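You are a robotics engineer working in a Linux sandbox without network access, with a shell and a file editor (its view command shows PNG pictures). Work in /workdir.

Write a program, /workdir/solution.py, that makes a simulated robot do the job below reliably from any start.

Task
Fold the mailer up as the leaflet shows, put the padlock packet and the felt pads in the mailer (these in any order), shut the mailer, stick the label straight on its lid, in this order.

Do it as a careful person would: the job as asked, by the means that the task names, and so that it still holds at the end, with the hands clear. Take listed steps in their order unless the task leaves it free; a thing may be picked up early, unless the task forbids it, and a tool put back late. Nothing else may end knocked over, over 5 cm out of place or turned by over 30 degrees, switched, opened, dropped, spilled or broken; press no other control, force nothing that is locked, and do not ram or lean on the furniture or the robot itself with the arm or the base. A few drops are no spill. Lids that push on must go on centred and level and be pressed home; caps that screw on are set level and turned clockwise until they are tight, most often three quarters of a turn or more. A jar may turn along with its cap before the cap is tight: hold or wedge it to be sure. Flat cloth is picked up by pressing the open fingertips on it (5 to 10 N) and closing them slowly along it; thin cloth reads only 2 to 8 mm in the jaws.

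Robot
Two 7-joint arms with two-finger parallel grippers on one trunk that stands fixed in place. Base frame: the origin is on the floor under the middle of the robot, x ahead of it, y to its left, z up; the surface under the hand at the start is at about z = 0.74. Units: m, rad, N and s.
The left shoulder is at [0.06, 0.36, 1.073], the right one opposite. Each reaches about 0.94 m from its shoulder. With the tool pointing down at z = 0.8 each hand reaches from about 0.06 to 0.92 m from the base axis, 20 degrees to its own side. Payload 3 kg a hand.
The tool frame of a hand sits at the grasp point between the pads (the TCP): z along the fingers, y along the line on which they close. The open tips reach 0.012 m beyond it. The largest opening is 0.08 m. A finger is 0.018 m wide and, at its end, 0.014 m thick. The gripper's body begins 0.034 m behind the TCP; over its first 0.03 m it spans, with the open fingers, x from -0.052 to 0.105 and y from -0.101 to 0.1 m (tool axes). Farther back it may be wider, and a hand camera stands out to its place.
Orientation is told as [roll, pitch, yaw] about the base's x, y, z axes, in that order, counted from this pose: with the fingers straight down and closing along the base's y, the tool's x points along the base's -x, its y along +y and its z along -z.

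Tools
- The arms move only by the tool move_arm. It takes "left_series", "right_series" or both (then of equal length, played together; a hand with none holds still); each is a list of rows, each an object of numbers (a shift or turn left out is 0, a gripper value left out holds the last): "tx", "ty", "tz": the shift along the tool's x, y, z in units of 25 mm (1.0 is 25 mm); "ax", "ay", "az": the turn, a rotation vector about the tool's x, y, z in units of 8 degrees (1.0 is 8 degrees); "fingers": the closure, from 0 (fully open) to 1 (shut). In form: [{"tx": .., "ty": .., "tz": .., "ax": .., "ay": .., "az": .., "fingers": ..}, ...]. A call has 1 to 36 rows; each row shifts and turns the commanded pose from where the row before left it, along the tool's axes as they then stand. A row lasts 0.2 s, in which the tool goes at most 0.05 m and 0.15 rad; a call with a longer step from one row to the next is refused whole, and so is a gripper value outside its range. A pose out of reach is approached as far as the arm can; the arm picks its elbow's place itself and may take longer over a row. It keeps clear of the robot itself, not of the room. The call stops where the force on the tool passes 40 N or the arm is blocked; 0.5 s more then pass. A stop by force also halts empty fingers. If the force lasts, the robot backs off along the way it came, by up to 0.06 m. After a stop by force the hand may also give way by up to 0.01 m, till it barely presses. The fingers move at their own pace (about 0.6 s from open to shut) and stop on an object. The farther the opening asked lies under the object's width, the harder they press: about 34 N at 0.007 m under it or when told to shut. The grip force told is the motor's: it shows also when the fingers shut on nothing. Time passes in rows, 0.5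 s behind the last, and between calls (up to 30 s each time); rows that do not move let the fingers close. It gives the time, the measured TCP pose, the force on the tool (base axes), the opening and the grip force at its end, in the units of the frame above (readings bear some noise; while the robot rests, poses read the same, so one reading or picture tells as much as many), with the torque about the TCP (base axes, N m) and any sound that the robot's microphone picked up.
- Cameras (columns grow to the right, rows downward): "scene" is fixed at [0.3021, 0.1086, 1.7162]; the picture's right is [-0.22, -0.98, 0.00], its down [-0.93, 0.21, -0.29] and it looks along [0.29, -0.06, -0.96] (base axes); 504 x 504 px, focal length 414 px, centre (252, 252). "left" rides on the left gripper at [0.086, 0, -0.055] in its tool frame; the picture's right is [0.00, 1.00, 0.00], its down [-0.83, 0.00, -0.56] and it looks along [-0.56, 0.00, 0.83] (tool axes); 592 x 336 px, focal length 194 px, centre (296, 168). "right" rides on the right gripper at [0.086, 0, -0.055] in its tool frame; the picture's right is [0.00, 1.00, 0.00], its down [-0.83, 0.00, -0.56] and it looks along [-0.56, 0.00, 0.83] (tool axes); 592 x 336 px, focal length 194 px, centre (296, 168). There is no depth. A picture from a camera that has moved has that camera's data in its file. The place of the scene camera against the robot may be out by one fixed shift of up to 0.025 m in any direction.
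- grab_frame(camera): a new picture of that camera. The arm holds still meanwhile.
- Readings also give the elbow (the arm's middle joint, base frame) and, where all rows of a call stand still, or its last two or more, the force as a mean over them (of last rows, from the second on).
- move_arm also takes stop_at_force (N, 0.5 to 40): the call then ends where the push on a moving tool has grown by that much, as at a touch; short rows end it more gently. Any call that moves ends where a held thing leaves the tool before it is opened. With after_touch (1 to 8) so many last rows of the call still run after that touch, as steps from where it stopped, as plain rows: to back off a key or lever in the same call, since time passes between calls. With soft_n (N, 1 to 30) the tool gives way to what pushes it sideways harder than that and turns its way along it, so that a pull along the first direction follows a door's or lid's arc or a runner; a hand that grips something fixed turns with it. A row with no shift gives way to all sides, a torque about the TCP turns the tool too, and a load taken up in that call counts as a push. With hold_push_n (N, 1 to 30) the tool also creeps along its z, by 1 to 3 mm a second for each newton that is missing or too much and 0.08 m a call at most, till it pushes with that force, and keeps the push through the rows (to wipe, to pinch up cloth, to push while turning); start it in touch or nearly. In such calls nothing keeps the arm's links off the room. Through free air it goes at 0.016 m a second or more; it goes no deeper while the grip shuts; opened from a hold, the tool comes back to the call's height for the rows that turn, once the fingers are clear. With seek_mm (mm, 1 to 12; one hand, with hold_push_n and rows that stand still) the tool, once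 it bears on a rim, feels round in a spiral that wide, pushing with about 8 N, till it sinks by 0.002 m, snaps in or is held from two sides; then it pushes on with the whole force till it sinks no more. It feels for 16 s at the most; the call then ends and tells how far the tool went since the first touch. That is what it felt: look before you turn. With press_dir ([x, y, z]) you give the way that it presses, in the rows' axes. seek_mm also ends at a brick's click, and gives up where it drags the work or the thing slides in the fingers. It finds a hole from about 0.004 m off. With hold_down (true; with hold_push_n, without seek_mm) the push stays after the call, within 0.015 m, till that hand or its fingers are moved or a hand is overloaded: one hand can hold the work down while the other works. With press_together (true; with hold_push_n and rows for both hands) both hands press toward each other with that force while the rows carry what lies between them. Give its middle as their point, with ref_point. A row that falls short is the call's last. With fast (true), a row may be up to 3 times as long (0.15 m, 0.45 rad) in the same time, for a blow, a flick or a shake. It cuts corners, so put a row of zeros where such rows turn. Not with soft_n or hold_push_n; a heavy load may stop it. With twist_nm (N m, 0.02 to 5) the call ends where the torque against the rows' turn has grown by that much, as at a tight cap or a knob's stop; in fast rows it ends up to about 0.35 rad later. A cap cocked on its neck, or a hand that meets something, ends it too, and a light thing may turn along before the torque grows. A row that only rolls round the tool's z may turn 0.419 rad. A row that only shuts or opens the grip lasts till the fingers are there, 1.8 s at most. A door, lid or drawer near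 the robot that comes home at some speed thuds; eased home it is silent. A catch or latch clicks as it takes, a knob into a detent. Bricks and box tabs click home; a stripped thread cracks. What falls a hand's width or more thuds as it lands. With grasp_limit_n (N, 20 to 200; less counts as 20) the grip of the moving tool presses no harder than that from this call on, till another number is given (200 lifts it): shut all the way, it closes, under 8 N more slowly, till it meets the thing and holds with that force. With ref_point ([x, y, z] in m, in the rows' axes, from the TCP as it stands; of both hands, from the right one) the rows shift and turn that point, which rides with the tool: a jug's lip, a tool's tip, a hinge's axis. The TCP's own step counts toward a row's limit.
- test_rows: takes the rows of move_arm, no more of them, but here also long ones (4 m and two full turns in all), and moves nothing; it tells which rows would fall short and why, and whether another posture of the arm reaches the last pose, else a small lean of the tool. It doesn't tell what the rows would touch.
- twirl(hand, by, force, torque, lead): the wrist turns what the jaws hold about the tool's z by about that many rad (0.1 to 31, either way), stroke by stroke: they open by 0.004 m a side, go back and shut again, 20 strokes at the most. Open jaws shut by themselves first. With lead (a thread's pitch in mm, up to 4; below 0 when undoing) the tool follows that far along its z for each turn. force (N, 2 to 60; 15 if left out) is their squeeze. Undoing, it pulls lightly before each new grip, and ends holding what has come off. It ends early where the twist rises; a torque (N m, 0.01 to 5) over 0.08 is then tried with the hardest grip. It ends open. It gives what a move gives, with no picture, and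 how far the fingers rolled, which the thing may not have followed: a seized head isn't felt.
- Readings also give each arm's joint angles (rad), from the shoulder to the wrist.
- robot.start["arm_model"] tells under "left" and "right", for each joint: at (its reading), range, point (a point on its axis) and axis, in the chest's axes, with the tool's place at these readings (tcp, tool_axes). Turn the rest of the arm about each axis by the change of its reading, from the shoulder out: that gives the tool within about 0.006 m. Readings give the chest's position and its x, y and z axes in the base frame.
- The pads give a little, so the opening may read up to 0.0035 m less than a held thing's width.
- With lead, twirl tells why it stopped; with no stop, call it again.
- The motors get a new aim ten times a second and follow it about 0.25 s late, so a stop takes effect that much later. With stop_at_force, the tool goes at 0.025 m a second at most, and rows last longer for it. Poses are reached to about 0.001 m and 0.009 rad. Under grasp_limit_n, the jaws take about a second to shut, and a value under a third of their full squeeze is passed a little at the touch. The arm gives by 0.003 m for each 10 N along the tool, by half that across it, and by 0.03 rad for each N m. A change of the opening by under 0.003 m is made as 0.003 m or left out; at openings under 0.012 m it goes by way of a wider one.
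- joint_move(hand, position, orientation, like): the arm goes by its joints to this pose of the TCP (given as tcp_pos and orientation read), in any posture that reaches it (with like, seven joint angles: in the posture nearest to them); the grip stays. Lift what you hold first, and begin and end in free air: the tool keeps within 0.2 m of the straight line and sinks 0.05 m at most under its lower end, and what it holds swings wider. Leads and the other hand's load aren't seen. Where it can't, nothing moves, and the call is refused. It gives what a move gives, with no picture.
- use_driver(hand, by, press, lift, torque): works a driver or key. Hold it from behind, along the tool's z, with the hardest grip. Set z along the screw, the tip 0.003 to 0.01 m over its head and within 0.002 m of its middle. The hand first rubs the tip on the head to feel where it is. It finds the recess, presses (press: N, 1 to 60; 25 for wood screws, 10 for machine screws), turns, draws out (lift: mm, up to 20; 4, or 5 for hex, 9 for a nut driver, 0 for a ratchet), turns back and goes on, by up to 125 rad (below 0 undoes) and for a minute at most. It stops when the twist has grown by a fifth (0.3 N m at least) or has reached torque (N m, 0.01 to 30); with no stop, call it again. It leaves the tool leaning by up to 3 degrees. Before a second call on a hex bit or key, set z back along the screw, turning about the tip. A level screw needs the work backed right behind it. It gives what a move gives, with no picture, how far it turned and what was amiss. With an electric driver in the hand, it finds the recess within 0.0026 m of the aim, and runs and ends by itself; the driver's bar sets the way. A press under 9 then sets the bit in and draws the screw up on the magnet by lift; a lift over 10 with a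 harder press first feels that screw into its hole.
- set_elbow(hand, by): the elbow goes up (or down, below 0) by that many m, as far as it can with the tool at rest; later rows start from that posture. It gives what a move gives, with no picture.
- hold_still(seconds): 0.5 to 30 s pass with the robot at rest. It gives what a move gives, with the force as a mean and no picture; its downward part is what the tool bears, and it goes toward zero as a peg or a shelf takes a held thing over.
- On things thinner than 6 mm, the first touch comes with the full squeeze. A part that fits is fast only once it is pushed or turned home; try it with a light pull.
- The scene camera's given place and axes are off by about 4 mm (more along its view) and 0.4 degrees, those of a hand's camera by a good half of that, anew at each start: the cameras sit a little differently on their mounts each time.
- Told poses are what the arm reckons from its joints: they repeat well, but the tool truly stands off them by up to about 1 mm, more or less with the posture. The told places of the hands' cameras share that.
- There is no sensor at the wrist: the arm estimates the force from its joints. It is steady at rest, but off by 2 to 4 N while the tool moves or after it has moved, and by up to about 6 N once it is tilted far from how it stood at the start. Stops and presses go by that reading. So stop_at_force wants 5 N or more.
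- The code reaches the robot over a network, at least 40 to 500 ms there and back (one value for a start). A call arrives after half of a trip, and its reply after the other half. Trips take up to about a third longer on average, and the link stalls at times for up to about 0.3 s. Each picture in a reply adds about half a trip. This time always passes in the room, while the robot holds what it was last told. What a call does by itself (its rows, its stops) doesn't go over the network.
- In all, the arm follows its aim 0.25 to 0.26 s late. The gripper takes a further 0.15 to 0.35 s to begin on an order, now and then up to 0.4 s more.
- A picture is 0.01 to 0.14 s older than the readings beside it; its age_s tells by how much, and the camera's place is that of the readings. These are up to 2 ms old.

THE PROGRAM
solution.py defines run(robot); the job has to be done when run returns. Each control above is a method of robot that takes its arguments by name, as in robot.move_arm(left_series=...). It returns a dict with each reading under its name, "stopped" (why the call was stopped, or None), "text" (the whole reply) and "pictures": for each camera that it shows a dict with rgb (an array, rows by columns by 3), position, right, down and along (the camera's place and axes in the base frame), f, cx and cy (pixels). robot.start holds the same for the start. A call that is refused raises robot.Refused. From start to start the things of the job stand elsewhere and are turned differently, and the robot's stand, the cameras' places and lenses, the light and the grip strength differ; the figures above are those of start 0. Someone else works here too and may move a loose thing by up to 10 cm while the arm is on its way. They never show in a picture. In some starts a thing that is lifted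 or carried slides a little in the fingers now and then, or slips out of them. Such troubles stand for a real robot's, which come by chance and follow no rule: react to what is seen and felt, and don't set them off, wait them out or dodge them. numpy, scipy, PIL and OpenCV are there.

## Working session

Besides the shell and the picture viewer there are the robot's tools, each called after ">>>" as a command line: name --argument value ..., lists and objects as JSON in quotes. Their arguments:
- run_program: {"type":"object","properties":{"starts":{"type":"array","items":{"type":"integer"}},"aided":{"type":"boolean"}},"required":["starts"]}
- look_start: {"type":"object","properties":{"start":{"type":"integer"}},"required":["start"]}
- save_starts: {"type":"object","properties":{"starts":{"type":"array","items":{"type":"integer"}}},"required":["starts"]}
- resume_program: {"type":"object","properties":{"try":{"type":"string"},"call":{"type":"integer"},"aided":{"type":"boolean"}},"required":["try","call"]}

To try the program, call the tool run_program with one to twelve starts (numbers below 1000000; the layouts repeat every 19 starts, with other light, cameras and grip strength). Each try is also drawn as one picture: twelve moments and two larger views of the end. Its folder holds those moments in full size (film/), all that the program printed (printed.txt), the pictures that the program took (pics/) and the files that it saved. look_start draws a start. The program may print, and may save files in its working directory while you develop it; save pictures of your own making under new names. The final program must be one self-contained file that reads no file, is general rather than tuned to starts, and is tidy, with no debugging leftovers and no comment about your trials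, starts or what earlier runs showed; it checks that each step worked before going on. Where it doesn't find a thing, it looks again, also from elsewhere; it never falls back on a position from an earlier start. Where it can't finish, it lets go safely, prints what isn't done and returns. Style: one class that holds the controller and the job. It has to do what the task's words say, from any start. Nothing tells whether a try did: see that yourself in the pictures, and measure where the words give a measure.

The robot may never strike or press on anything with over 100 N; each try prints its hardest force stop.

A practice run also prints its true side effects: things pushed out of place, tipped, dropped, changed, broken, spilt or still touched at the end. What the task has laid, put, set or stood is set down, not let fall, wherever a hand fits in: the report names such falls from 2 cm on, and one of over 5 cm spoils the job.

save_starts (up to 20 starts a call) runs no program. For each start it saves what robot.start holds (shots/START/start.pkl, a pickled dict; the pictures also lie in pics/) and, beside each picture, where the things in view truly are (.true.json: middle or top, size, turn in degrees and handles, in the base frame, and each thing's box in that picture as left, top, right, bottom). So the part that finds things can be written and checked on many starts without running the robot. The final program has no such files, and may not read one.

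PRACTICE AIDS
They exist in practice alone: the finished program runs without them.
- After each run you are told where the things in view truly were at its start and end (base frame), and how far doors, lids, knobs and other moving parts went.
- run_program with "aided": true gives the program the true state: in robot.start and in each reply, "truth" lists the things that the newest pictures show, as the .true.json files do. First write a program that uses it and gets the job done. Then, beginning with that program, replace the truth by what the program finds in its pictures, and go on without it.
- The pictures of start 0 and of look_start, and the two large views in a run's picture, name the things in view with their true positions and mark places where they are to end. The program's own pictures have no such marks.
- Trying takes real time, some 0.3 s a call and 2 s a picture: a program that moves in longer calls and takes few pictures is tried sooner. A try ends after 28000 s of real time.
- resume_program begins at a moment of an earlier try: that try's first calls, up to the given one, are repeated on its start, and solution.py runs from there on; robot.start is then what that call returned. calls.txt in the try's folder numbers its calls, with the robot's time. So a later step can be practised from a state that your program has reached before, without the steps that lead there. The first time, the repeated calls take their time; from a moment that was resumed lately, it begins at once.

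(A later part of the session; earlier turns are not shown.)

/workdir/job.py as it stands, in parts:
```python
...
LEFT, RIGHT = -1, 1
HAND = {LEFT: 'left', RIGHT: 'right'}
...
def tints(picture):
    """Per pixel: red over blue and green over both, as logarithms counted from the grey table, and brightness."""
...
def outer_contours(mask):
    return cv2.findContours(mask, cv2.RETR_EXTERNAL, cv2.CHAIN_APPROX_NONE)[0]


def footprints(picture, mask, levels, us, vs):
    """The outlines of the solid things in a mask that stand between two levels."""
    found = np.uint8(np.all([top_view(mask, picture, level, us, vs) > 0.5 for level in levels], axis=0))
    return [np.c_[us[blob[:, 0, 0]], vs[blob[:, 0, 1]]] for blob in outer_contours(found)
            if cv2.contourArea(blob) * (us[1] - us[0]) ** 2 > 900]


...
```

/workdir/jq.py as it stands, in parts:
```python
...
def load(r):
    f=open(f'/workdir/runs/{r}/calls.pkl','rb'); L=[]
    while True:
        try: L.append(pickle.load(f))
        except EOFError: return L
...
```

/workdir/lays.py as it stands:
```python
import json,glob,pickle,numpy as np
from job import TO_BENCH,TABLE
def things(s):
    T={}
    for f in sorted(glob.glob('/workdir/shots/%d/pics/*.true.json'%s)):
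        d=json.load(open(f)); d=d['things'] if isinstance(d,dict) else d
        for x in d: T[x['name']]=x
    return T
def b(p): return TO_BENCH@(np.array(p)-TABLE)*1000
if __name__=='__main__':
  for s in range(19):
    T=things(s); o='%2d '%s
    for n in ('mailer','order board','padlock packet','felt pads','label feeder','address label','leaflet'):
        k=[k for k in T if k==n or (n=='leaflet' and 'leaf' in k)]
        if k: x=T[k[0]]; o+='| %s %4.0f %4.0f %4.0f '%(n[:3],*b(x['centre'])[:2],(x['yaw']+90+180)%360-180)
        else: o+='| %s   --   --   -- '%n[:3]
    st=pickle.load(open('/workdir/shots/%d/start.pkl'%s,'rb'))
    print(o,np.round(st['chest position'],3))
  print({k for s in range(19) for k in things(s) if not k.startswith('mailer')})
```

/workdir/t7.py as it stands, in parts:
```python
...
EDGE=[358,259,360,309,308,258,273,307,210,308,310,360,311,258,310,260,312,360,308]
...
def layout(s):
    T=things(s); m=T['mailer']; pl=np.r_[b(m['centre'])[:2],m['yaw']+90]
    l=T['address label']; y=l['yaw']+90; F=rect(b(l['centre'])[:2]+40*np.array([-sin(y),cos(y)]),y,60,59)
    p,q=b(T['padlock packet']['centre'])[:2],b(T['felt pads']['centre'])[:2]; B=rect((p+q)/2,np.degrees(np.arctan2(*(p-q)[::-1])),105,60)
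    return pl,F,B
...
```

```bash
cd /workdir; grep -E "EXC|DONE|STOP|reach|-> False|label_on_lid" runs/049_*/log.txt | cut -c1-300 | sed 's#runs/049_##; s#/log.txt##' | sed -E 's/~?[lr](FE|BE|OW|WT|IW)=(8[5-9]|9[0-4]|-?[0-4]) //g'
```

```text
start1:118 281.8 roll_inner_w:871 L[-88 -8 39] g28.2 {f+/lOW 0, f+/lWT 1, f-/lIW 0} STOP row 17 (left hand): the held thing left the tool; the commanded pose 
start1:186 447.6 pick_packet:934 L[-409 66 26] g71.7 STOP row 10 (left hand): the force on the tool changed by as much as was a
start1:209 484.2 pick_packet:934 L[-355 -20 26] g68.7 STOP row 9 (left hand): the force on the tool changed by as much as was as
start1:== label_on_lid -> [20.4  0.9 -0.9] lWG=89 rWG=89 BW=91 LID=91 TF=88 FW=89 add[19 0 64|-1 t2] box[-1 -1 1|0] t0: call 295, t=656
start1:== label_on_lid -> [20.1  0.9 -0.9] lWG=89 rWG=89 BW=91 LID=92 TF=88 FW=89 add[19 0 64|-1 t2] box[-1 -1 1|0] t0: call 307, t=670
start1:DONE
start2:51  96.8 fold_back_wa:688 L[-48 76 101] F[3 3 -3] STOP row 36 (right hand): the force on the tool passed its limit at 40 N (
start2:55 110.6 fold_back_wa:690 L[-46 152 91] | left hand out of reach, : row 10 (row 10: the arm is stretched; short by 0.007 m and 0.0 rad)
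start2:120 275.5 roll_inner_w:871 L[-88 -8 38] F[4 0 -1] g28.4 {f+/lOW 1, f-/lIW 0} STOP row 17 (left hand): the held thing left the tool; the commanded pose 
start2:188 444.4 pick_packet:934 L[-326 174 26] g72.0 STOP row 10 (left hand): the force on the tool changed by as much as was a
start2:207 475.4 pick_packet:934 L[-390 97 26] g68.8 STOP row 10 (left hand): the force on the tool changed by as much as was a
start2:== label_on_lid -> [21.9  1.1 -0.6] rWG=89 BW=91 FW=89 LID=91 ~lWG=89 TF=88 add[21 -2 64|-0 t2] box[1 -3 1|-0] t0: call 294, t=648
start2:== label_on_lid -> [22.3  1.   0.1] rWG=89 BW=91 FW=89 LID=92 ~lWG=89 TF=88 add[21 -2 64|-0 t2] box[2 -3 1|-0] t0: call 306, t=662
start2:DONE
start3:184 438.8 pick_packet:934 L[-317 247 25] g72.0 STOP row 10 (left hand): the force on the tool changed by as much as was a
start3:203 472.0 pick_packet:934 L[-309 148 26] g69.3 STOP row 10 (left hand): the force on the tool changed by as much as was a
start3:== label_on_lid -> [21.  -2.9 -0.5] rWG=89 BW=91 LID=91 FW=89 TF=88 ~lWG=89 add[21 -4 64|0 t2] box[0 -0 1|0] t0: call 290, t=651
start3:== label_on_lid -> [20.9 -2.7 -0.1] rWG=89 BW=91 LID=91 FW=89 TF=88 ~lWG=89 add[21 -4 64|0 t2] box[0 -0 1|0] t0: call 302, t=664
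start3:DONE
start4:118 277.8 roll_inner_w:871 L[-88 -9 38] g28.1 {f-/lIW 0} STOP row 17 (left hand): the held thing left the tool; the commanded pose 
start4:186 443.6 pick_packet:934 L[-462 208 26] g71.8 STOP row 10 (left hand): the force on the tool changed by as much as was a
start4:205 475.5 pick_packet:934 L[-367 242 44] g68.6 STOP row 5 (left hand): the force on the tool changed by as much as was as
start4:== pick_packet -> False ~BW=90 LID=-48 TF=55 ~FW=90 pad[34 6 14|180 t0] fel[-397 234 23|-164 t0] box[1 -1 1|0] t0: call 207, t=482
start4:214 491.1 pick_packet:934 L[-397 234 26] g68.9 STOP row 10 (left hand): the force on the tool changed by as much as was a
start4:== label_on_lid -> [21.3 -2.9 -0.4] rWG=89 BW=91 LID=91 TF=88 ~lWG=89 FW=89 add[21 -3 64|-0 t2] box[0 -0 1|-0] t0: call 300, t=664
start4:== label_on_lid -> [21.6 -2.6 -0.4] rWG=89 BW=91 LID=92 TF=88 ~lWG=89 FW=89 add[21 -3 64|-0 t2] box[0 0 1|-0] t0: call 312, t=678
start4:DONE
start5:53 112.2 fold_back_wa:688 L[-45 22 63] F[1 5 4] {f+/LID 0, f-/LID 0} STOP row 29 (right hand): the force on the tool passed its limit at 40 N (
start5:120 293.6 roll_inner_w:871 L[-88 -8 38] g28.1 {f+/lOW 1, f-/lIW 0} STOP row 17 (left hand): the held thing left the tool; the commanded pose 
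start5:188 469.0 pick_packet:934 L[-333 -20 48] g72.0 STOP row 4 (left hand): the force on the tool changed by as much as was as
start5:== pick_packet -> False ~TF=55 ~LID=-49 ~BW=90 ~FW=90 pad[-361 -31 25|18 t0] fel[-431 -39 23|7 t0] box[-3 0 1|0] t0: call 190, t=476
start5:197 485.1 pick_packet:934 L[-361 -32 44] g71.5 STOP row 5 (left hand): the force on the tool changed by as much as was as
start5:== pick_packet -> False ~TF=55 ~LID=-49 ~BW=90 ~FW=90 pad[-361 -31 25|18 t0] fel[-431 -39 23|7 t0] box[-3 0 1|0] t0: call 199, t=492
start5:206 501.9 pick_packet:934 L[-361 -33 43] g72.0 STOP row 5 (left hand): the force on the tool changed by as much as was as
start5:== pick_packet -> False ~TF=55 ~LID=-49 ~BW=90 ~FW=90 pad[-361 -31 25|18 t0] fel[-431 -38 23|7 t0] box[-3 0 1|0] t0: call 208, t=509
start5:215 518.2 pick_packet:934 L[-360 -32 44] g71.5 STOP row 5 (left hand): the force on the tool changed by as much as was as
start5:== pick_packet -> False ~TF=55 ~LID=-49 ~BW=90 ~FW=90 pad[-361 -31 25|18 t0] fel[-431 -38 23|7 t0] box[-3 0 1|0] t0: call 217, t=524
start5:EXC Trouble('the padlock packet cannot be laid in the mailer') [('f', 8), ('wrap', 82), ('pack', 966)]
start6:119 297.7 roll_inner_w:871 L[-88 -8 38] g27.9 {f+/lOW 2, f-/lIW 0} STOP row 17 (left hand): the held thing left the tool; the commanded pose 
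start6:146 360.7 fold_ears:818 R[178 80 69] g50.0 STOP row 11 (right hand): the force on the tool passed its limit at 40 N (
start6:148 362.8 fold_ears:818 R[168 83 66] g50.0 STOP row 2 (right hand): the force on the tool passed its limit at 40 N (t
start6:150 365.1 fold_ears:818 R[155 83 62] g50.0 STOP row 2 (right hand): the force on the tool passed its limit at 40 N (t
start6:152 367.2 fold_ears:818 R[152 85 63] g50.0 STOP row 1 (right hand): the force on the tool passed its limit at 41 N (t
start6:154 369.2 fold_ears:818 R[151 86 64] g50.0 STOP row 1 (right hand): the force on the tool passed its limit at 46 N (t
start6:EXC Trouble('the arm is held up') [('f', 6), ('fold_mailer', 1149), ('wrap', 82), ('fold_right_side', 775), ('wrap', 82), ('raise_side', 799), ('wrap', 82), ('fold_ears', 818), ('work', 421), ('move', 405)]
```

```bash
cd /workdir && ls runs/049_start5 | tail -30 | tr '\n' ' '; echo; ./lg 049_start5 "fold_right_side" 30 260 full; echo; ./lg 049_start4 "== lay_packet" 16 260 full
```

```text
p34_left_L82.png p35_scene_exc.pkl p35_scene_exc.png pics printed.txt solution.py state_106.pkl state_113.pkl state_114.pkl state_117.pkl state_126.pkl state_133.pkl state_141.pkl state_155.pkl state_164.pkl state_167.pkl state_175.pkl state_179.pkl state_190.pkl state_199.pkl state_208.pkl state_21.pkl state_217.pkl state_40.pkl state_57.pkl state_72.pkl state_75.pkl state_78.pkl state_83.pkl state_97.pkl 
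== fold_right_side ~TF=55 LID=-49 rWT=94 ~rIW=86 box[-3 0 1|0] t0 #179
181 457.3 pack:963 R[261 20 240] g30.4
 >> ~TF=55 LID=-49 rWT=94 ~rIW=86 pad[-333 -18 25|16 t0] fel[-431 -39 23|7 t0] box[-3 0 1|0] t0
182 458.8 find_packet:913 L[-87 -59 280] g50.4
 >> TF=55 LID=-49 rWT=94 ~rIW=86 pad[-333 -18 25|16 t0] fel[-431 -39 23|7 t0] box[-3 0 1|0] t0
185 465.9 pick_packet:925 L[-331 -18 116]
 >> ~TF=55 ~LID=-49 rWT=94 ~rIW=86 pad[-333 -18 25|16 t0] fel[-431 -39 23|7 t0] box[-3 0 1|0] t0
187 467.6 pick_packet:933 L[-333 -20 53] g72.0
 >> ~TF=55 ~LID=-49 rWT=94 ~rIW=86 pad[-361 -31 25|18 t0] fel[-431 -39 23|7 t0] box[-3 0 1|0] t0
188 469.0 pick_packet:934 L[-333 -20 48] g72.0 STOP row 4 (left hand): the force on the tool changed by as much as was as
189 472.6 pick_packet:936 L[-333 -19 58]
190 475.5 pick_packet:938 L[-333 -19 115]
== pick_packet -> False ~TF=55 ~LID=-49 rWT=94 ~rIW=86 pad[-361 -31 25|18 t0] fel[-431 -39 23|7 t0] box[-3 0 1|0] t0 #190
191 477.0 find_packet:913 L[-332 -20 280]
 >> TF=55 LID=-49 rWT=94 rIW=86 pad[-361 -31 25|18 t0] fel[-431 -39 23|7 t0] box[-3 0 1|0] t0
194 481.4 pick_packet:925 L[-358 -32 116]
 >> ~TF=55 ~LID=-49 rWT=94 rIW=86 pad[-361 -31 25|18 t0] fel[-431 -39 23|7 t0] box[-3 0 1|0] t0
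196 483.2 pick_packet:933 L[-361 -33 53] g71.5
 >> ~TF=55 ~LID=-49 rWT=94 rIW=86 pad[-361 -31 25|18 t0] fel[-431 -39 23|7 t0] box[-3 0 1|0] t0
197 485.1 pick_packet:934 L[-361 -32 44] g71.5 STOP row 5 (left hand): the force on the tool changed by as much as was as
198 489.1 pick_packet:936 L[-361 -32 54]
199 492.2 pick_packet:938 L[-361 -32 114]
 >> ~TF=55 ~LID=-49 rWT=94 rIW=86 pad[-361 -31 25|18 t0] fel[-431 -39 23|7 t0] box[-3 0 1|0] t0
== pick_packet -> False ~TF=55 ~LID=-49 rWT=94 rIW=86 pad[-361 -31 25|18 t0] fel[-431 -39 23|7 t0] box[-3 0 1|0] t0 #199
200 493.8 find_packet:913 L[-361 -33 280]
 >> TF=55 LID=-49 rWT=94 rIW=86 pad[-361 -31 25|18 t0] fel[-431 -39 23|7 t0] box[-3 0 1|0] t0
203 498.2 pick_packet:925 L[-358 -32 115]
 >> ~TF=55 ~LID=-49 rWT=94 rIW=86 pad[-361 -31 25|18 t0] fel[-431 -39 23|7 t0] box[-3 0 1|0] t0
205 500.1 pick_packet:933 L[-360 -32 52] g72.0
 >> ~TF=55 ~LID=-49 rWT=94 rIW=86 pad[-361 -31 25|18 t0] fel[-431 -39 23|7 t0] box[-3 0 1|0] t0

== lay_packet -> True rIW=86 LID=-48 TF=55 pad[34 6 14|180 t0] fel[-368 242 23|-164 t0] box[1 -1 1|0] t0 #198
199 466.4 find_packet:913 L[33 21 281]
 >> rIW=86 LID=-48 TF=55 pad[34 6 14|180 t0] fel[-368 242 23|-164 t0] box[1 -1 1|0] t0
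202 472.2 pick_packet:925 L[-366 243 115]
 >> rIW=86 LID=-48 TF=55 pad[34 6 14|180 t0] fel[-368 242 23|-164 t0] box[1 -1 1|0] t0
204 473.7 pick_packet:933 L[-368 242 54] g68.6
 >> rIW=86 LID=-48 TF=55 pad[34 6 14|180 t0] fel[-397 234 23|-164 t0] box[1 -1 1|0] t0
205 475.5 pick_packet:934 L[-367 242 44] g68.6 STOP row 5 (left hand): the force on the tool changed by as much as was as
206 478.9 pick_packet:936 L[-367 242 49]
207 481.9 pick_packet:938 L[-367 241 113] e[-0 -1 -2|0]
== pick_packet -> False rIW=86 LID=-48 TF=55 pad[34 6 14|180 t0] fel[-397 234 23|-164 t0] box[1 -1 1|0] t0 #207
208 483.3 find_packet:913 L[-367 242 279]
 >> rIW=86 LID=-48 TF=55 pad[34 6 14|180 t0] fel[-397 234 23|-164 t0] box[1 -1 1|0] t0
211 487.0 pick_packet:925 L[-397 234 116]
 >> rIW=86 LID=-48 TF=55 pad[34 6 14|180 t0] fel[-397 234 23|-164 t0] box[1 -1 1|0] t0
213 488.5 pick_packet:933 L[-396 234 54] g68.9
```

```bash
cd /workdir && ./lg 049_start6 "bend_lid_back" 30 260 full | tail -22; cat mont.py; ls runs/049_start6/*.png | tr '\n' ' '
```

```text
 >> BW=88 LID=-47 rWG=8 TF=55 ~rFE=-28 box[-0 -0 1|-0] t0
139 346.4 pinch_front_:716 L[-64 -59 53] g2.7/42N {f+/FW 0, f-/FW 0}
 >> BW=88 LID=-47 rWG=8 ~TF=55 rFE=-28 box[-1 -0 2|-0] t0
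140 347.3 pinch_front_:717 L[-64 -59 53] F[1 -2 6] g2.7/42N {f+/FW 0, f-/FW 0}
== pinch_front_wall -> True BW=88 LID=-47 rWG=8 ~TF=55 rFE=-28 box[-1 -0 2|-0] t0 #140
141 352.9 drag:485 L[-162 -59 53] e[2 -0 1|0] F[4 -2 9] g2.7/42N {f+/FW 0, f-/FW 0}
 >> BW=88 LID=-47 ~rWG=8 ~TF=55 rFE=-28 box[-99 0 2|-0] t0
142 353.9 raise_side:794 R[330 20 283] e[-0 -0 3|0] g50.0
 >> BW=88 LID=-47 ~rWG=8 ~TF=55 rFE=-28 box[1 0 2|0] t0
144 357.3 raise_side:794 R[251 -0 201] g50.0
 >> BW=88 LID=-47 rWG=8 ~TF=55 rFE=-28 box[1 0 2|0] t0
   look@795 moved 2 share 0.85 box [-48. 450.   0.] err [0.8 0.  0. ] FW:90 LID:-50 TF:54 | BW=88 LID=-47 rWG=8 ~TF=55 rFE=-28 box[-1 0 2|0] t0
146 360.7 fold_ears:818 R[178 80 69] g50.0 STOP row 11 (right hand): the force on the tool passed its limit at 40 N (
 >> ~BW=88 ~LID=-47 rWG=8 ~TF=55 ~rFE=-28 box[-2 0 2|0] t0
147 361.6 fold_ears:818 L[-65 -59 53] F[5 -1 7] g2.7/42N {f+/FW 0, f-/FW 0}
148 362.8 fold_ears:818 R[168 83 66] g50.0 STOP row 2 (right hand): the force on the tool passed its limit at 40 N (t
149 363.8 fold_ears:818 L[-66 -59 53] F[-0 -2 8] g2.7/42N {f+/FW 0, f-/FW 0}
 >> ~BW=88 ~LID=-47 rWG=8 ~TF=55 ~rFE=-28 box[-3 0 2|0] t0
150 365.1 fold_ears:818 R[155 83 62] g50.0 STOP row 2 (right hand): the force on the tool passed its limit at 40 N (t
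 >> ~BW=88 ~LID=-47 rWG=8 ~TF=55 ~rFE=-28 box[-2 1 2|0] t0
151 366.0 fold_ears:818 L[-66 -59 53] F[3 -1 8] g2.7/42N {f+/FW 0, f-/FW 0}
 >> ~BW=88 ~LID=-47 rWG=8 ~TF=55 ~rFE=-28 box[-3 0 2|0] t0
"""montage: mont.py run cols crop|- scale n n n"""
import sys,glob
from PIL import Image,ImageDraw
run,cols,crop,sc=sys.argv[1],int(sys.argv[2]),sys.argv[3],float(sys.argv[4]); A=[]
for n in sys.argv[5:]:
    x=Image.open(glob.glob('/workdir/runs/%s/p%02d_*.png'%(run,int(n)))[0])
    if crop!='-': x=x.crop(tuple(map(int,crop.split(','))))
    x=x.resize((int(x.width*sc),int(x.height*sc)),Image.LANCZOS); ImageDraw.Draw(x).text((3,3),n,fill=(255,255,0)); A.append(x)
w,h=max(x.width for x in A),max(x.height for x in A); W=Image.new('RGB',(w*cols,h*-(-len(A)//cols)))
for i,x in enumerate(A): W.paste(x,(w*(i%cols),h*(i//cols)))
W.save('/workdir/v/a.png')
runs/049_start6/film.png runs/049_start6/p01_left_L1146.png runs/049_start6/p02_right_L1146.png runs/049_start6/p03_left_L1146.png runs/049_start6/p04_right_L1146.png runs/049_start6/p05_left_L153.png runs/049_start6/p06_right_L153.png runs/049_start6/p07_left_L153.png runs/049_start6/p08_right_L153.png runs/049_start6/p09_left_L153.png runs/049_start6/p10_left_L153.png runs/049_start6/p11_right_L153.png runs/049_start6/p12_left_L153.png runs/049_start6/p13_left_L153.png runs/049_start6/p14_right_L153.png runs/049_start6/p15_left_L153.png runs/049_start6/p16_right_L153.png runs/049_start6/p17_left_L153.png runs/049_start6/p18_left_L153.png runs/049_start6/p19_left_L153.png runs/049_start6/p20_left_L153.png runs/049_start6/p21_right_L153.png runs/049_start6/p22_left_L153.png runs/049_start6/p23_right_L153.png runs/049_start6/p24_right_L153.png runs/049_start6/p25_scene_exc.png 
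```

```bash
cd /workdir && cat > t18.py <<'E'
import sys,pickle,glob,numpy as np
from dev import *
from t7 import layout
for r in sys.argv[1:]:
    s=int(r.split('start')[1]); d=pickle.load(open(sorted(glob.glob('runs/%s/state_*.pkl'%r))[0],'rb'))
    box,F,B=layout(s%19)
    for side,T in ((LEFT,B),(RIGHT,F)):
        A=d['around'][side]
        print(r,HAND[side],len(A),'seen',np.r_[A.min(0),A.max(0)].round() if len(A) else None,'true',np.r_[T.min(0),T.max(0)].round())
E
python3 t18.py 049_start{1,2,3,4,5,6} 048_start{8,9,12,14,15}; python3 mont.py 049_start6 2 - 1 1 2 24 25
```

```text
049_start1 left 335 seen [-550.  365. -295.  848.] true [-488.  352. -278.  594.]
049_start1 right 215 seen [268. 527. 481. 848.] true [260. 513. 413. 665.]
049_start2 left 285 seen [-547.  497. -241.  848.] true [-453.  479. -223.  714.]
049_start2 right 293 seen [274. 587. 523. 848.] true [260. 576. 401. 715.]
049_start3 left 241 seen [-502.  553. -190.  847.] true [-310.  540. -178.  756.]
049_start3 right 205 seen [283. 505. 466. 847.] true [278. 493. 425. 638.]
049_start4 left 255 seen [-523.  601. -316.  847.] true [-536.  581. -297.  769.]
049_start4 right 268 seen [199. 574. 505. 847.] true [190. 560. 342. 710.]
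049_start5 left 298 seen [-520.  351. -280.  849.] true [-497.  341. -267.  502.]
049_start5 right 286 seen [229. 543. 499. 849.] true [221. 527. 379. 684.]
049_start6 left 304 seen [-547.  521. -313.  848.] true [-523.  506. -298.  657.]
049_start6 right 118 seen [436. 761. 514. 848.] true [161. 525. 305. 667.]
048_start8 left 267 seen [-529.  336. -202.  849.] true [-407.  325. -185.  565.]
048_start8 right 217 seen [286. 489. 493. 849.] true [282. 471. 410. 597.]
048_start9 left 281 seen [-535.  413. -142.  848.] true [-365.  398. -129.  576.]
048_start9 right 258 seen [370. 518. 511. 848.] true [365. 506. 512. 651.]
048_start12 left 293 seen [-529.  467. -265.  848.] true [-485.  452. -248.  631.]
048_start12 right 295 seen [268. 503. 511. 848.] true [261. 492. 423. 654.]
048_start14 left 301 seen [-559.  516. -220.  849.] true [-439.  498. -205.  671.]
048_start14 right 254 seen [373. 597. 514. 849.] true [371. 585. 495. 707.]
048_start15 left 305 seen [-559.  383. -349.  848.] true [-573.  371. -331.  577.]
048_start15 right 403 seen [157. 512. 559. 848.] true [151. 500. 307. 654.]
```

View /workdir/v/a.png

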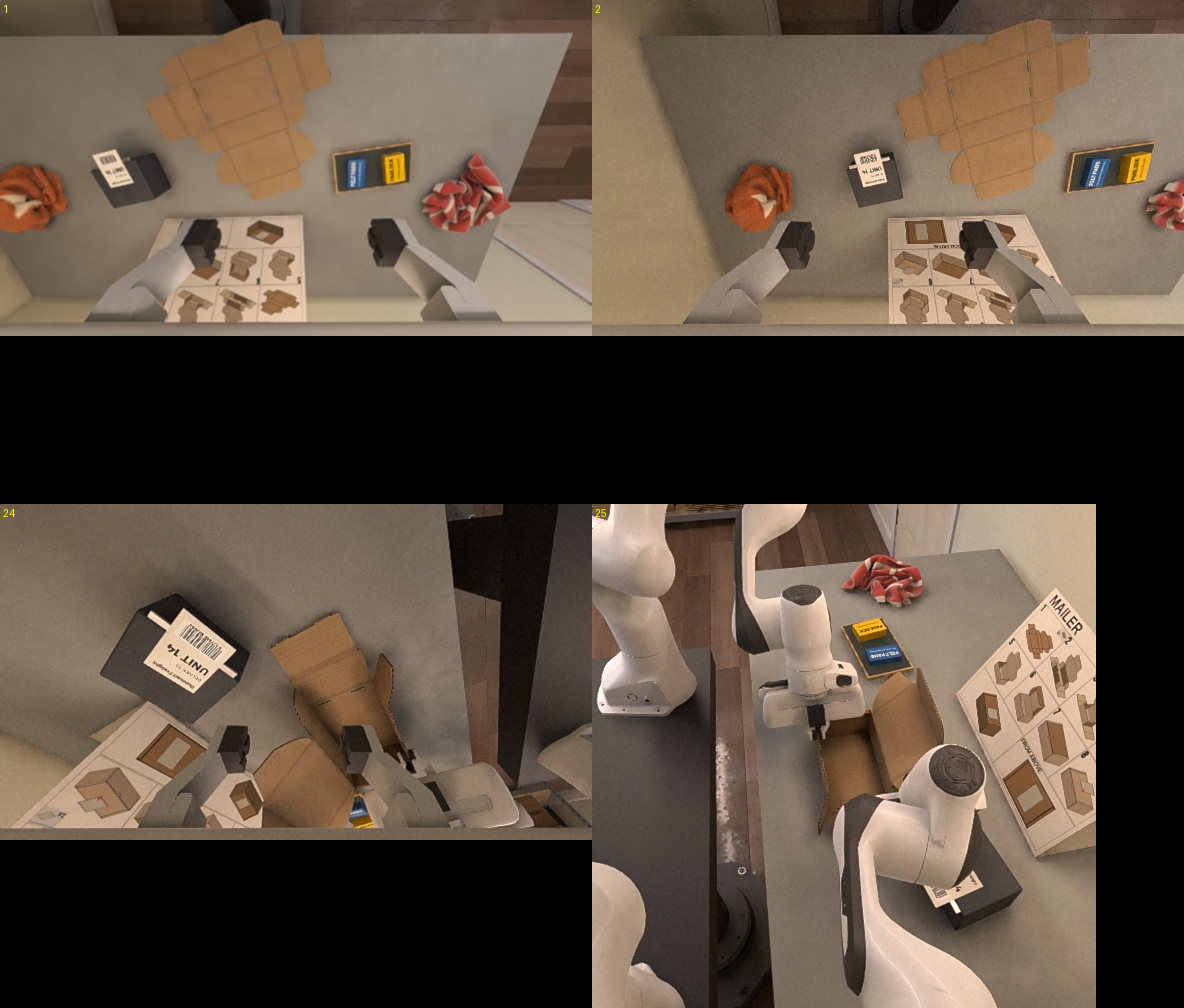

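```bash
cd /workdir && cat t16.py | head -40; cat t7.py | head -30; ls -d runs/*/p01_left* | grep pkl | awk -F/ '{print $2,$3}' | tr '\n' ';' | cut -c1-2500
```

```text
from t7 import layout,EDGE
from job import *
def clear(around,place,needs):
    c=99.
    for side,areas in needs.items():
        u,v=(around[side]-place).T
        for e,f,b in areas: c=np.min(np.max([side*u-e,f-v,v-b],axis=0),initial=c)
    return c
N={'L':(50,{LEFT: [(232, -60, 60)], RIGHT: [(232, -90, 60), (145, 60, 130)]}),'R':(-50,{LEFT: [(105, -60, 60)], RIGHT: [(305, -140, 150), (200, 150, 230)]}),'C':(0,{LEFT: [(235, -140, 190)], RIGHT: [(230, -30, 30), (141, -60, 130)]})}
for s in range(19):
    _,F,B=layout(s); p=Packer.__new__(Packer); p.around={LEFT:B,RIGHT:F}; e=EDGE[s]; o='%2d e%d F u>%.0f v%.0f..%.0f B u<%.0f v%.0f..%.0f'%(s,e,F[:,0].min(),F[:,1].min(),F[:,1].max(),B[:,0].max(),B[:,1].min(),B[:,1].max())
    for k,(w,n) in N.items():
        for lo in (410,440)[:1+(k=='L')]:
            rows=np.arange(max(lo,e+90),max(470,e+130),10); q=p.free_place((w,460),rows,n); o+=' %s(%d,%d:%.0f)'%(k,*q[:2],clear(p.around,q[:2],n))
    print(o)
from lays import *
from job import *
EDGE=[358,259,360,309,308,258,273,307,210,308,310,360,311,258,310,260,312,360,308]
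def rect(c,yaw,a,b_):
    P=np.array([(x,y) for x in np.linspace(-a,a,15) for y in np.linspace(-b_,b_,15)])
    return c+P@np.array([[cos(yaw),sin(yaw)],[-sin(yaw),cos(yaw)]])
def layout(s):
    T=things(s); m=T['mailer']; pl=np.r_[b(m['centre'])[:2],m['yaw']+90]
    l=T['address label']; y=l['yaw']+90; F=rect(b(l['centre'])[:2]+40*np.array([-sin(y),cos(y)]),y,60,59)
    p,q=b(T['padlock packet']['centre'])[:2],b(T['felt pads']['centre'])[:2]; B=rect((p+q)/2,np.degrees(np.arctan2(*(p-q)[::-1])),105,60)
    return pl,F,B
def rel(P,pl): return (P-pl[:2])@np.array([[cos(pl[2]),-sin(pl[2])],[sin(pl[2]),cos(pl[2])]])
def gap(P,r): return np.min(np.max([r[0]-P[:,0],P[:,0]-r[1],r[2]-P[:,1],P[:,1]-r[3]],0))
if __name__=='__main__':
  for s in range(19):
    pl,F,B=layout(s); c=Packer.__new__(Packer); c.around={LEFT:B,RIGHT:F}; flat=[(232,-60,60),(150,-122,122),(142,122,235)]
    goal=c.free_place((40,EDGE[s]),[EDGE[s]+97],{LEFT:flat,RIGHT:flat})
    def sweep(P,r): return min(gap(rel(P,pl+(goal-pl)*k),r) for k in np.linspace(0,1,9))
    print(s,pl.round(),goal,'az-90 %.0f az180 %.0f'%(sweep(F,(67,267,46,104)),sweep(F,(138,219,-25,175))),'| finger/board %.0f wall/board %.0f wing/feeder %.0f wall/feeder %.0f'%(sweep(B,(-181,-153,66,84)),sweep(B,(-232,0,-58,58)),sweep(F,(0,141,150,215)),sweep(F,(0,232,-58,58))))
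034_start11 p01_left_L333.pkl;034_start8 p01_left_L333.pkl;034_start9 p01_left_L333.pkl;035_start12 p01_left_L345.pkl;035_start8 p01_left_L345.pkl;035_start9 p01_left_L345.pkl;036_start12 p01_left_L347.pkl;036_start14 p01_left_L347.pkl;036_start8 p01_left_L347.pkl;036_start9 p01_left_L347.pkl;037_start12 p01_left_L382.pkl;037_start8 p01_left_L382.pkl;037_start9 p01_left_L382.pkl;038_start12 p01_left_L6.pkl;038_start8 p01_left_L6.pkl;038_start9 p01_left_L6.pkl;039_start12 p01_left_L6.pkl;039_start8 p01_left_L6.pkl;039_start9 p01_left_L6.pkl;040_start0 p01_left_L6.pkl;041_start0 p01_left_.pkl;042_start0 p01_left_L6.pkl;042_start12 p01_left_L6.pkl;042_start8 p01_left_L6.pkl;043_start8 p01_left_L153.pkl;044_start0 p01_left_L6.pkl;044_start12 p01_left_L6.pkl;044_start14 p01_left_L6.pkl;044_start8 p01_left_L6.pkl;044_start9 p01_left_L6.pkl;045_start0 p01_left_L153.pkl;048_start12 p01_left_L1142.pkl;048_start14 p01_left_L1142.pkl;048_start15 p01_left_L1142.pkl;048_start8 p01_left_L1142.pkl;048_start9 p01_left_L1142.pkl;049_start1 p01_left_L1146.pkl;049_start2 p01_left_L1146.pkl;049_start3 p01_left_L1146.pkl;049_start4 p01_left_L1146.pkl;049_start5 p01_left_L1146.pkl;049_start6 p01_left_L1146.pkl;
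```

```bash
cd /workdir && cat > t19.py <<'E'
import sys,pickle,glob,numpy as np
from dev import *
from t7 import layout,EDGE
def solid_mask(picture):
    warm, _, light = tints(picture)
    light = light - (cv2.medianBlur(np.uint8(np.clip(128 + 60 * light, 0, 255)), 91) - 128.) / 60
    solid = np.uint8(((abs(light) > 0.3) & (warm < 0.22)) | (warm < -0.4) | (warm > 1.2))
    solid = cv2.morphologyEx(cv2.morphologyEx(solid, cv2.MORPH_OPEN, np.ones((3, 3))), cv2.MORPH_CLOSE, np.ones((9, 9)))
    return solid
R=['034_start11','044_start0']+['048_start%d'%k for k in (8,9,12,14,15)]+['049_start%d'%k for k in range(1,7)]
A=[]
for r in R:
    s=int(r.split('start')[1]); box,F,B=layout(s%19)
    for side,T,n,h in ((LEFT,B,1,14),(RIGHT,F,2,72)):
        p=pickle.load(open(glob.glob('runs/%s/p%02d_*.pkl'%(r,n))[0],'rb'))
        m=solid_mask(p); bl=footprints(p,m,(0,h),side*np.arange(100,600,3.),np.arange(EDGE[s]+30,780,3.))
        bl.sort(key=lambda b:np.linalg.norm(b.mean(0)))
        print(r,HAND[side],[np.r_[a.min(0),a.max(0)].round().astype(int).tolist() for a in bl],'true',np.r_[T.min(0),T.max(0)].round())
        im=np.array(p['rgb'],np.uint8).copy(); cv2.drawContours(im,outer_contours(m),-1,(0,255,0),1); A.append(cv2.resize(im[40:260],None,fx=.65,fy=.65,interpolation=cv2.INTER_AREA))
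A+= [A[0]*0]*(-len(A)%4)
Image.fromarray(np.vstack([np.hstack(A[i:i+4]) for i in range(0,len(A),4)])).save('v/a.png')
E
python3 t19.py
```

```text
034_start11 left [[-469, 456, -259, 621], [-553, 753, -442, 777]] true [-482.  445. -241.  641.]
034_start11 right [[283, 585, 544, 777], [535, 696, 598, 777]] true [281. 579. 415. 711.]
044_start0 left [[-445, 640, -241, 778]] true [-461.  614. -221.  806.]
044_start0 right [[166, 595, 307, 739], [430, 754, 532, 778]] true [165. 591. 321. 745.]
048_start8 left [[-394, 336, -202, 549], [-199, 699, -100, 777]] true [-407.  325. -185.  565.]
048_start8 right [[283, 459, 406, 594], [163, 645, 226, 777], [439, 759, 538, 777]] true [282. 471. 410. 597.]
048_start9 left [[-349, 416, -139, 566]] true [-365.  398. -129.  576.]
048_start9 right [[364, 503, 505, 641], [433, 749, 538, 779]] true [365. 506. 512. 651.]
048_start12 left [[-460, 467, -262, 614], [-541, 737, -421, 779]] true [-485.  452. -248.  631.]
048_start12 right [[268, 503, 418, 647]] true [261. 492. 423. 654.]
048_start14 left [[-430, 514, -220, 658]] true [-439.  498. -205.  671.]
048_start14 right [[364, 577, 535, 778]] true [371. 585. 495. 707.]
048_start15 left [[-556, 383, -343, 563], [-184, 725, -100, 779]] true [-573.  371. -331.  577.]
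048_start15 right [[151, 512, 295, 656], [181, 710, 232, 779], [439, 584, 568, 692]] true [151. 500. 307. 654.]
049_start1 left [[-475, 364, -295, 574], [-184, 730, -100, 778], [-559, 745, -439, 778]] true [-488.  352. -278.  594.]
049_start1 right [[259, 514, 403, 661], [181, 748, 229, 778]] true [260. 513. 413. 665.]
049_start2 left [[-436, 495, -241, 696], [-544, 720, -433, 777]] true [-453.  479. -223.  714.]
049_start2 right [[268, 585, 400, 714]] true [260. 576. 401. 715.]
049_start3 left [[-298, 555, -190, 747]] true [-310.  540. -178.  756.]
049_start3 right [[277, 492, 412, 630], [418, 759, 511, 777]] true [278. 493. 425. 638.]
049_start4 left [[-523, 599, -313, 749]] true [-536.  581. -297.  769.]
049_start4 right [[199, 566, 340, 707], [145, 749, 187, 779]] true [190. 560. 342. 710.]
049_start5 left [[-487, 354, -280, 492], [-202, 720, -100, 777]] true [-497.  341. -267.  502.]
049_start5 right [[226, 540, 370, 678], [160, 735, 211, 777], [427, 756, 520, 777]] true [221. 527. 379. 684.]
049_start6 left [[-511, 516, -313, 642], [-517, 744, -436, 777]] true [-523.  506. -298.  657.]
049_start6 right [[163, 519, 298, 660], [439, 756, 538, 777]] true [161. 525. 305. 667.]
```

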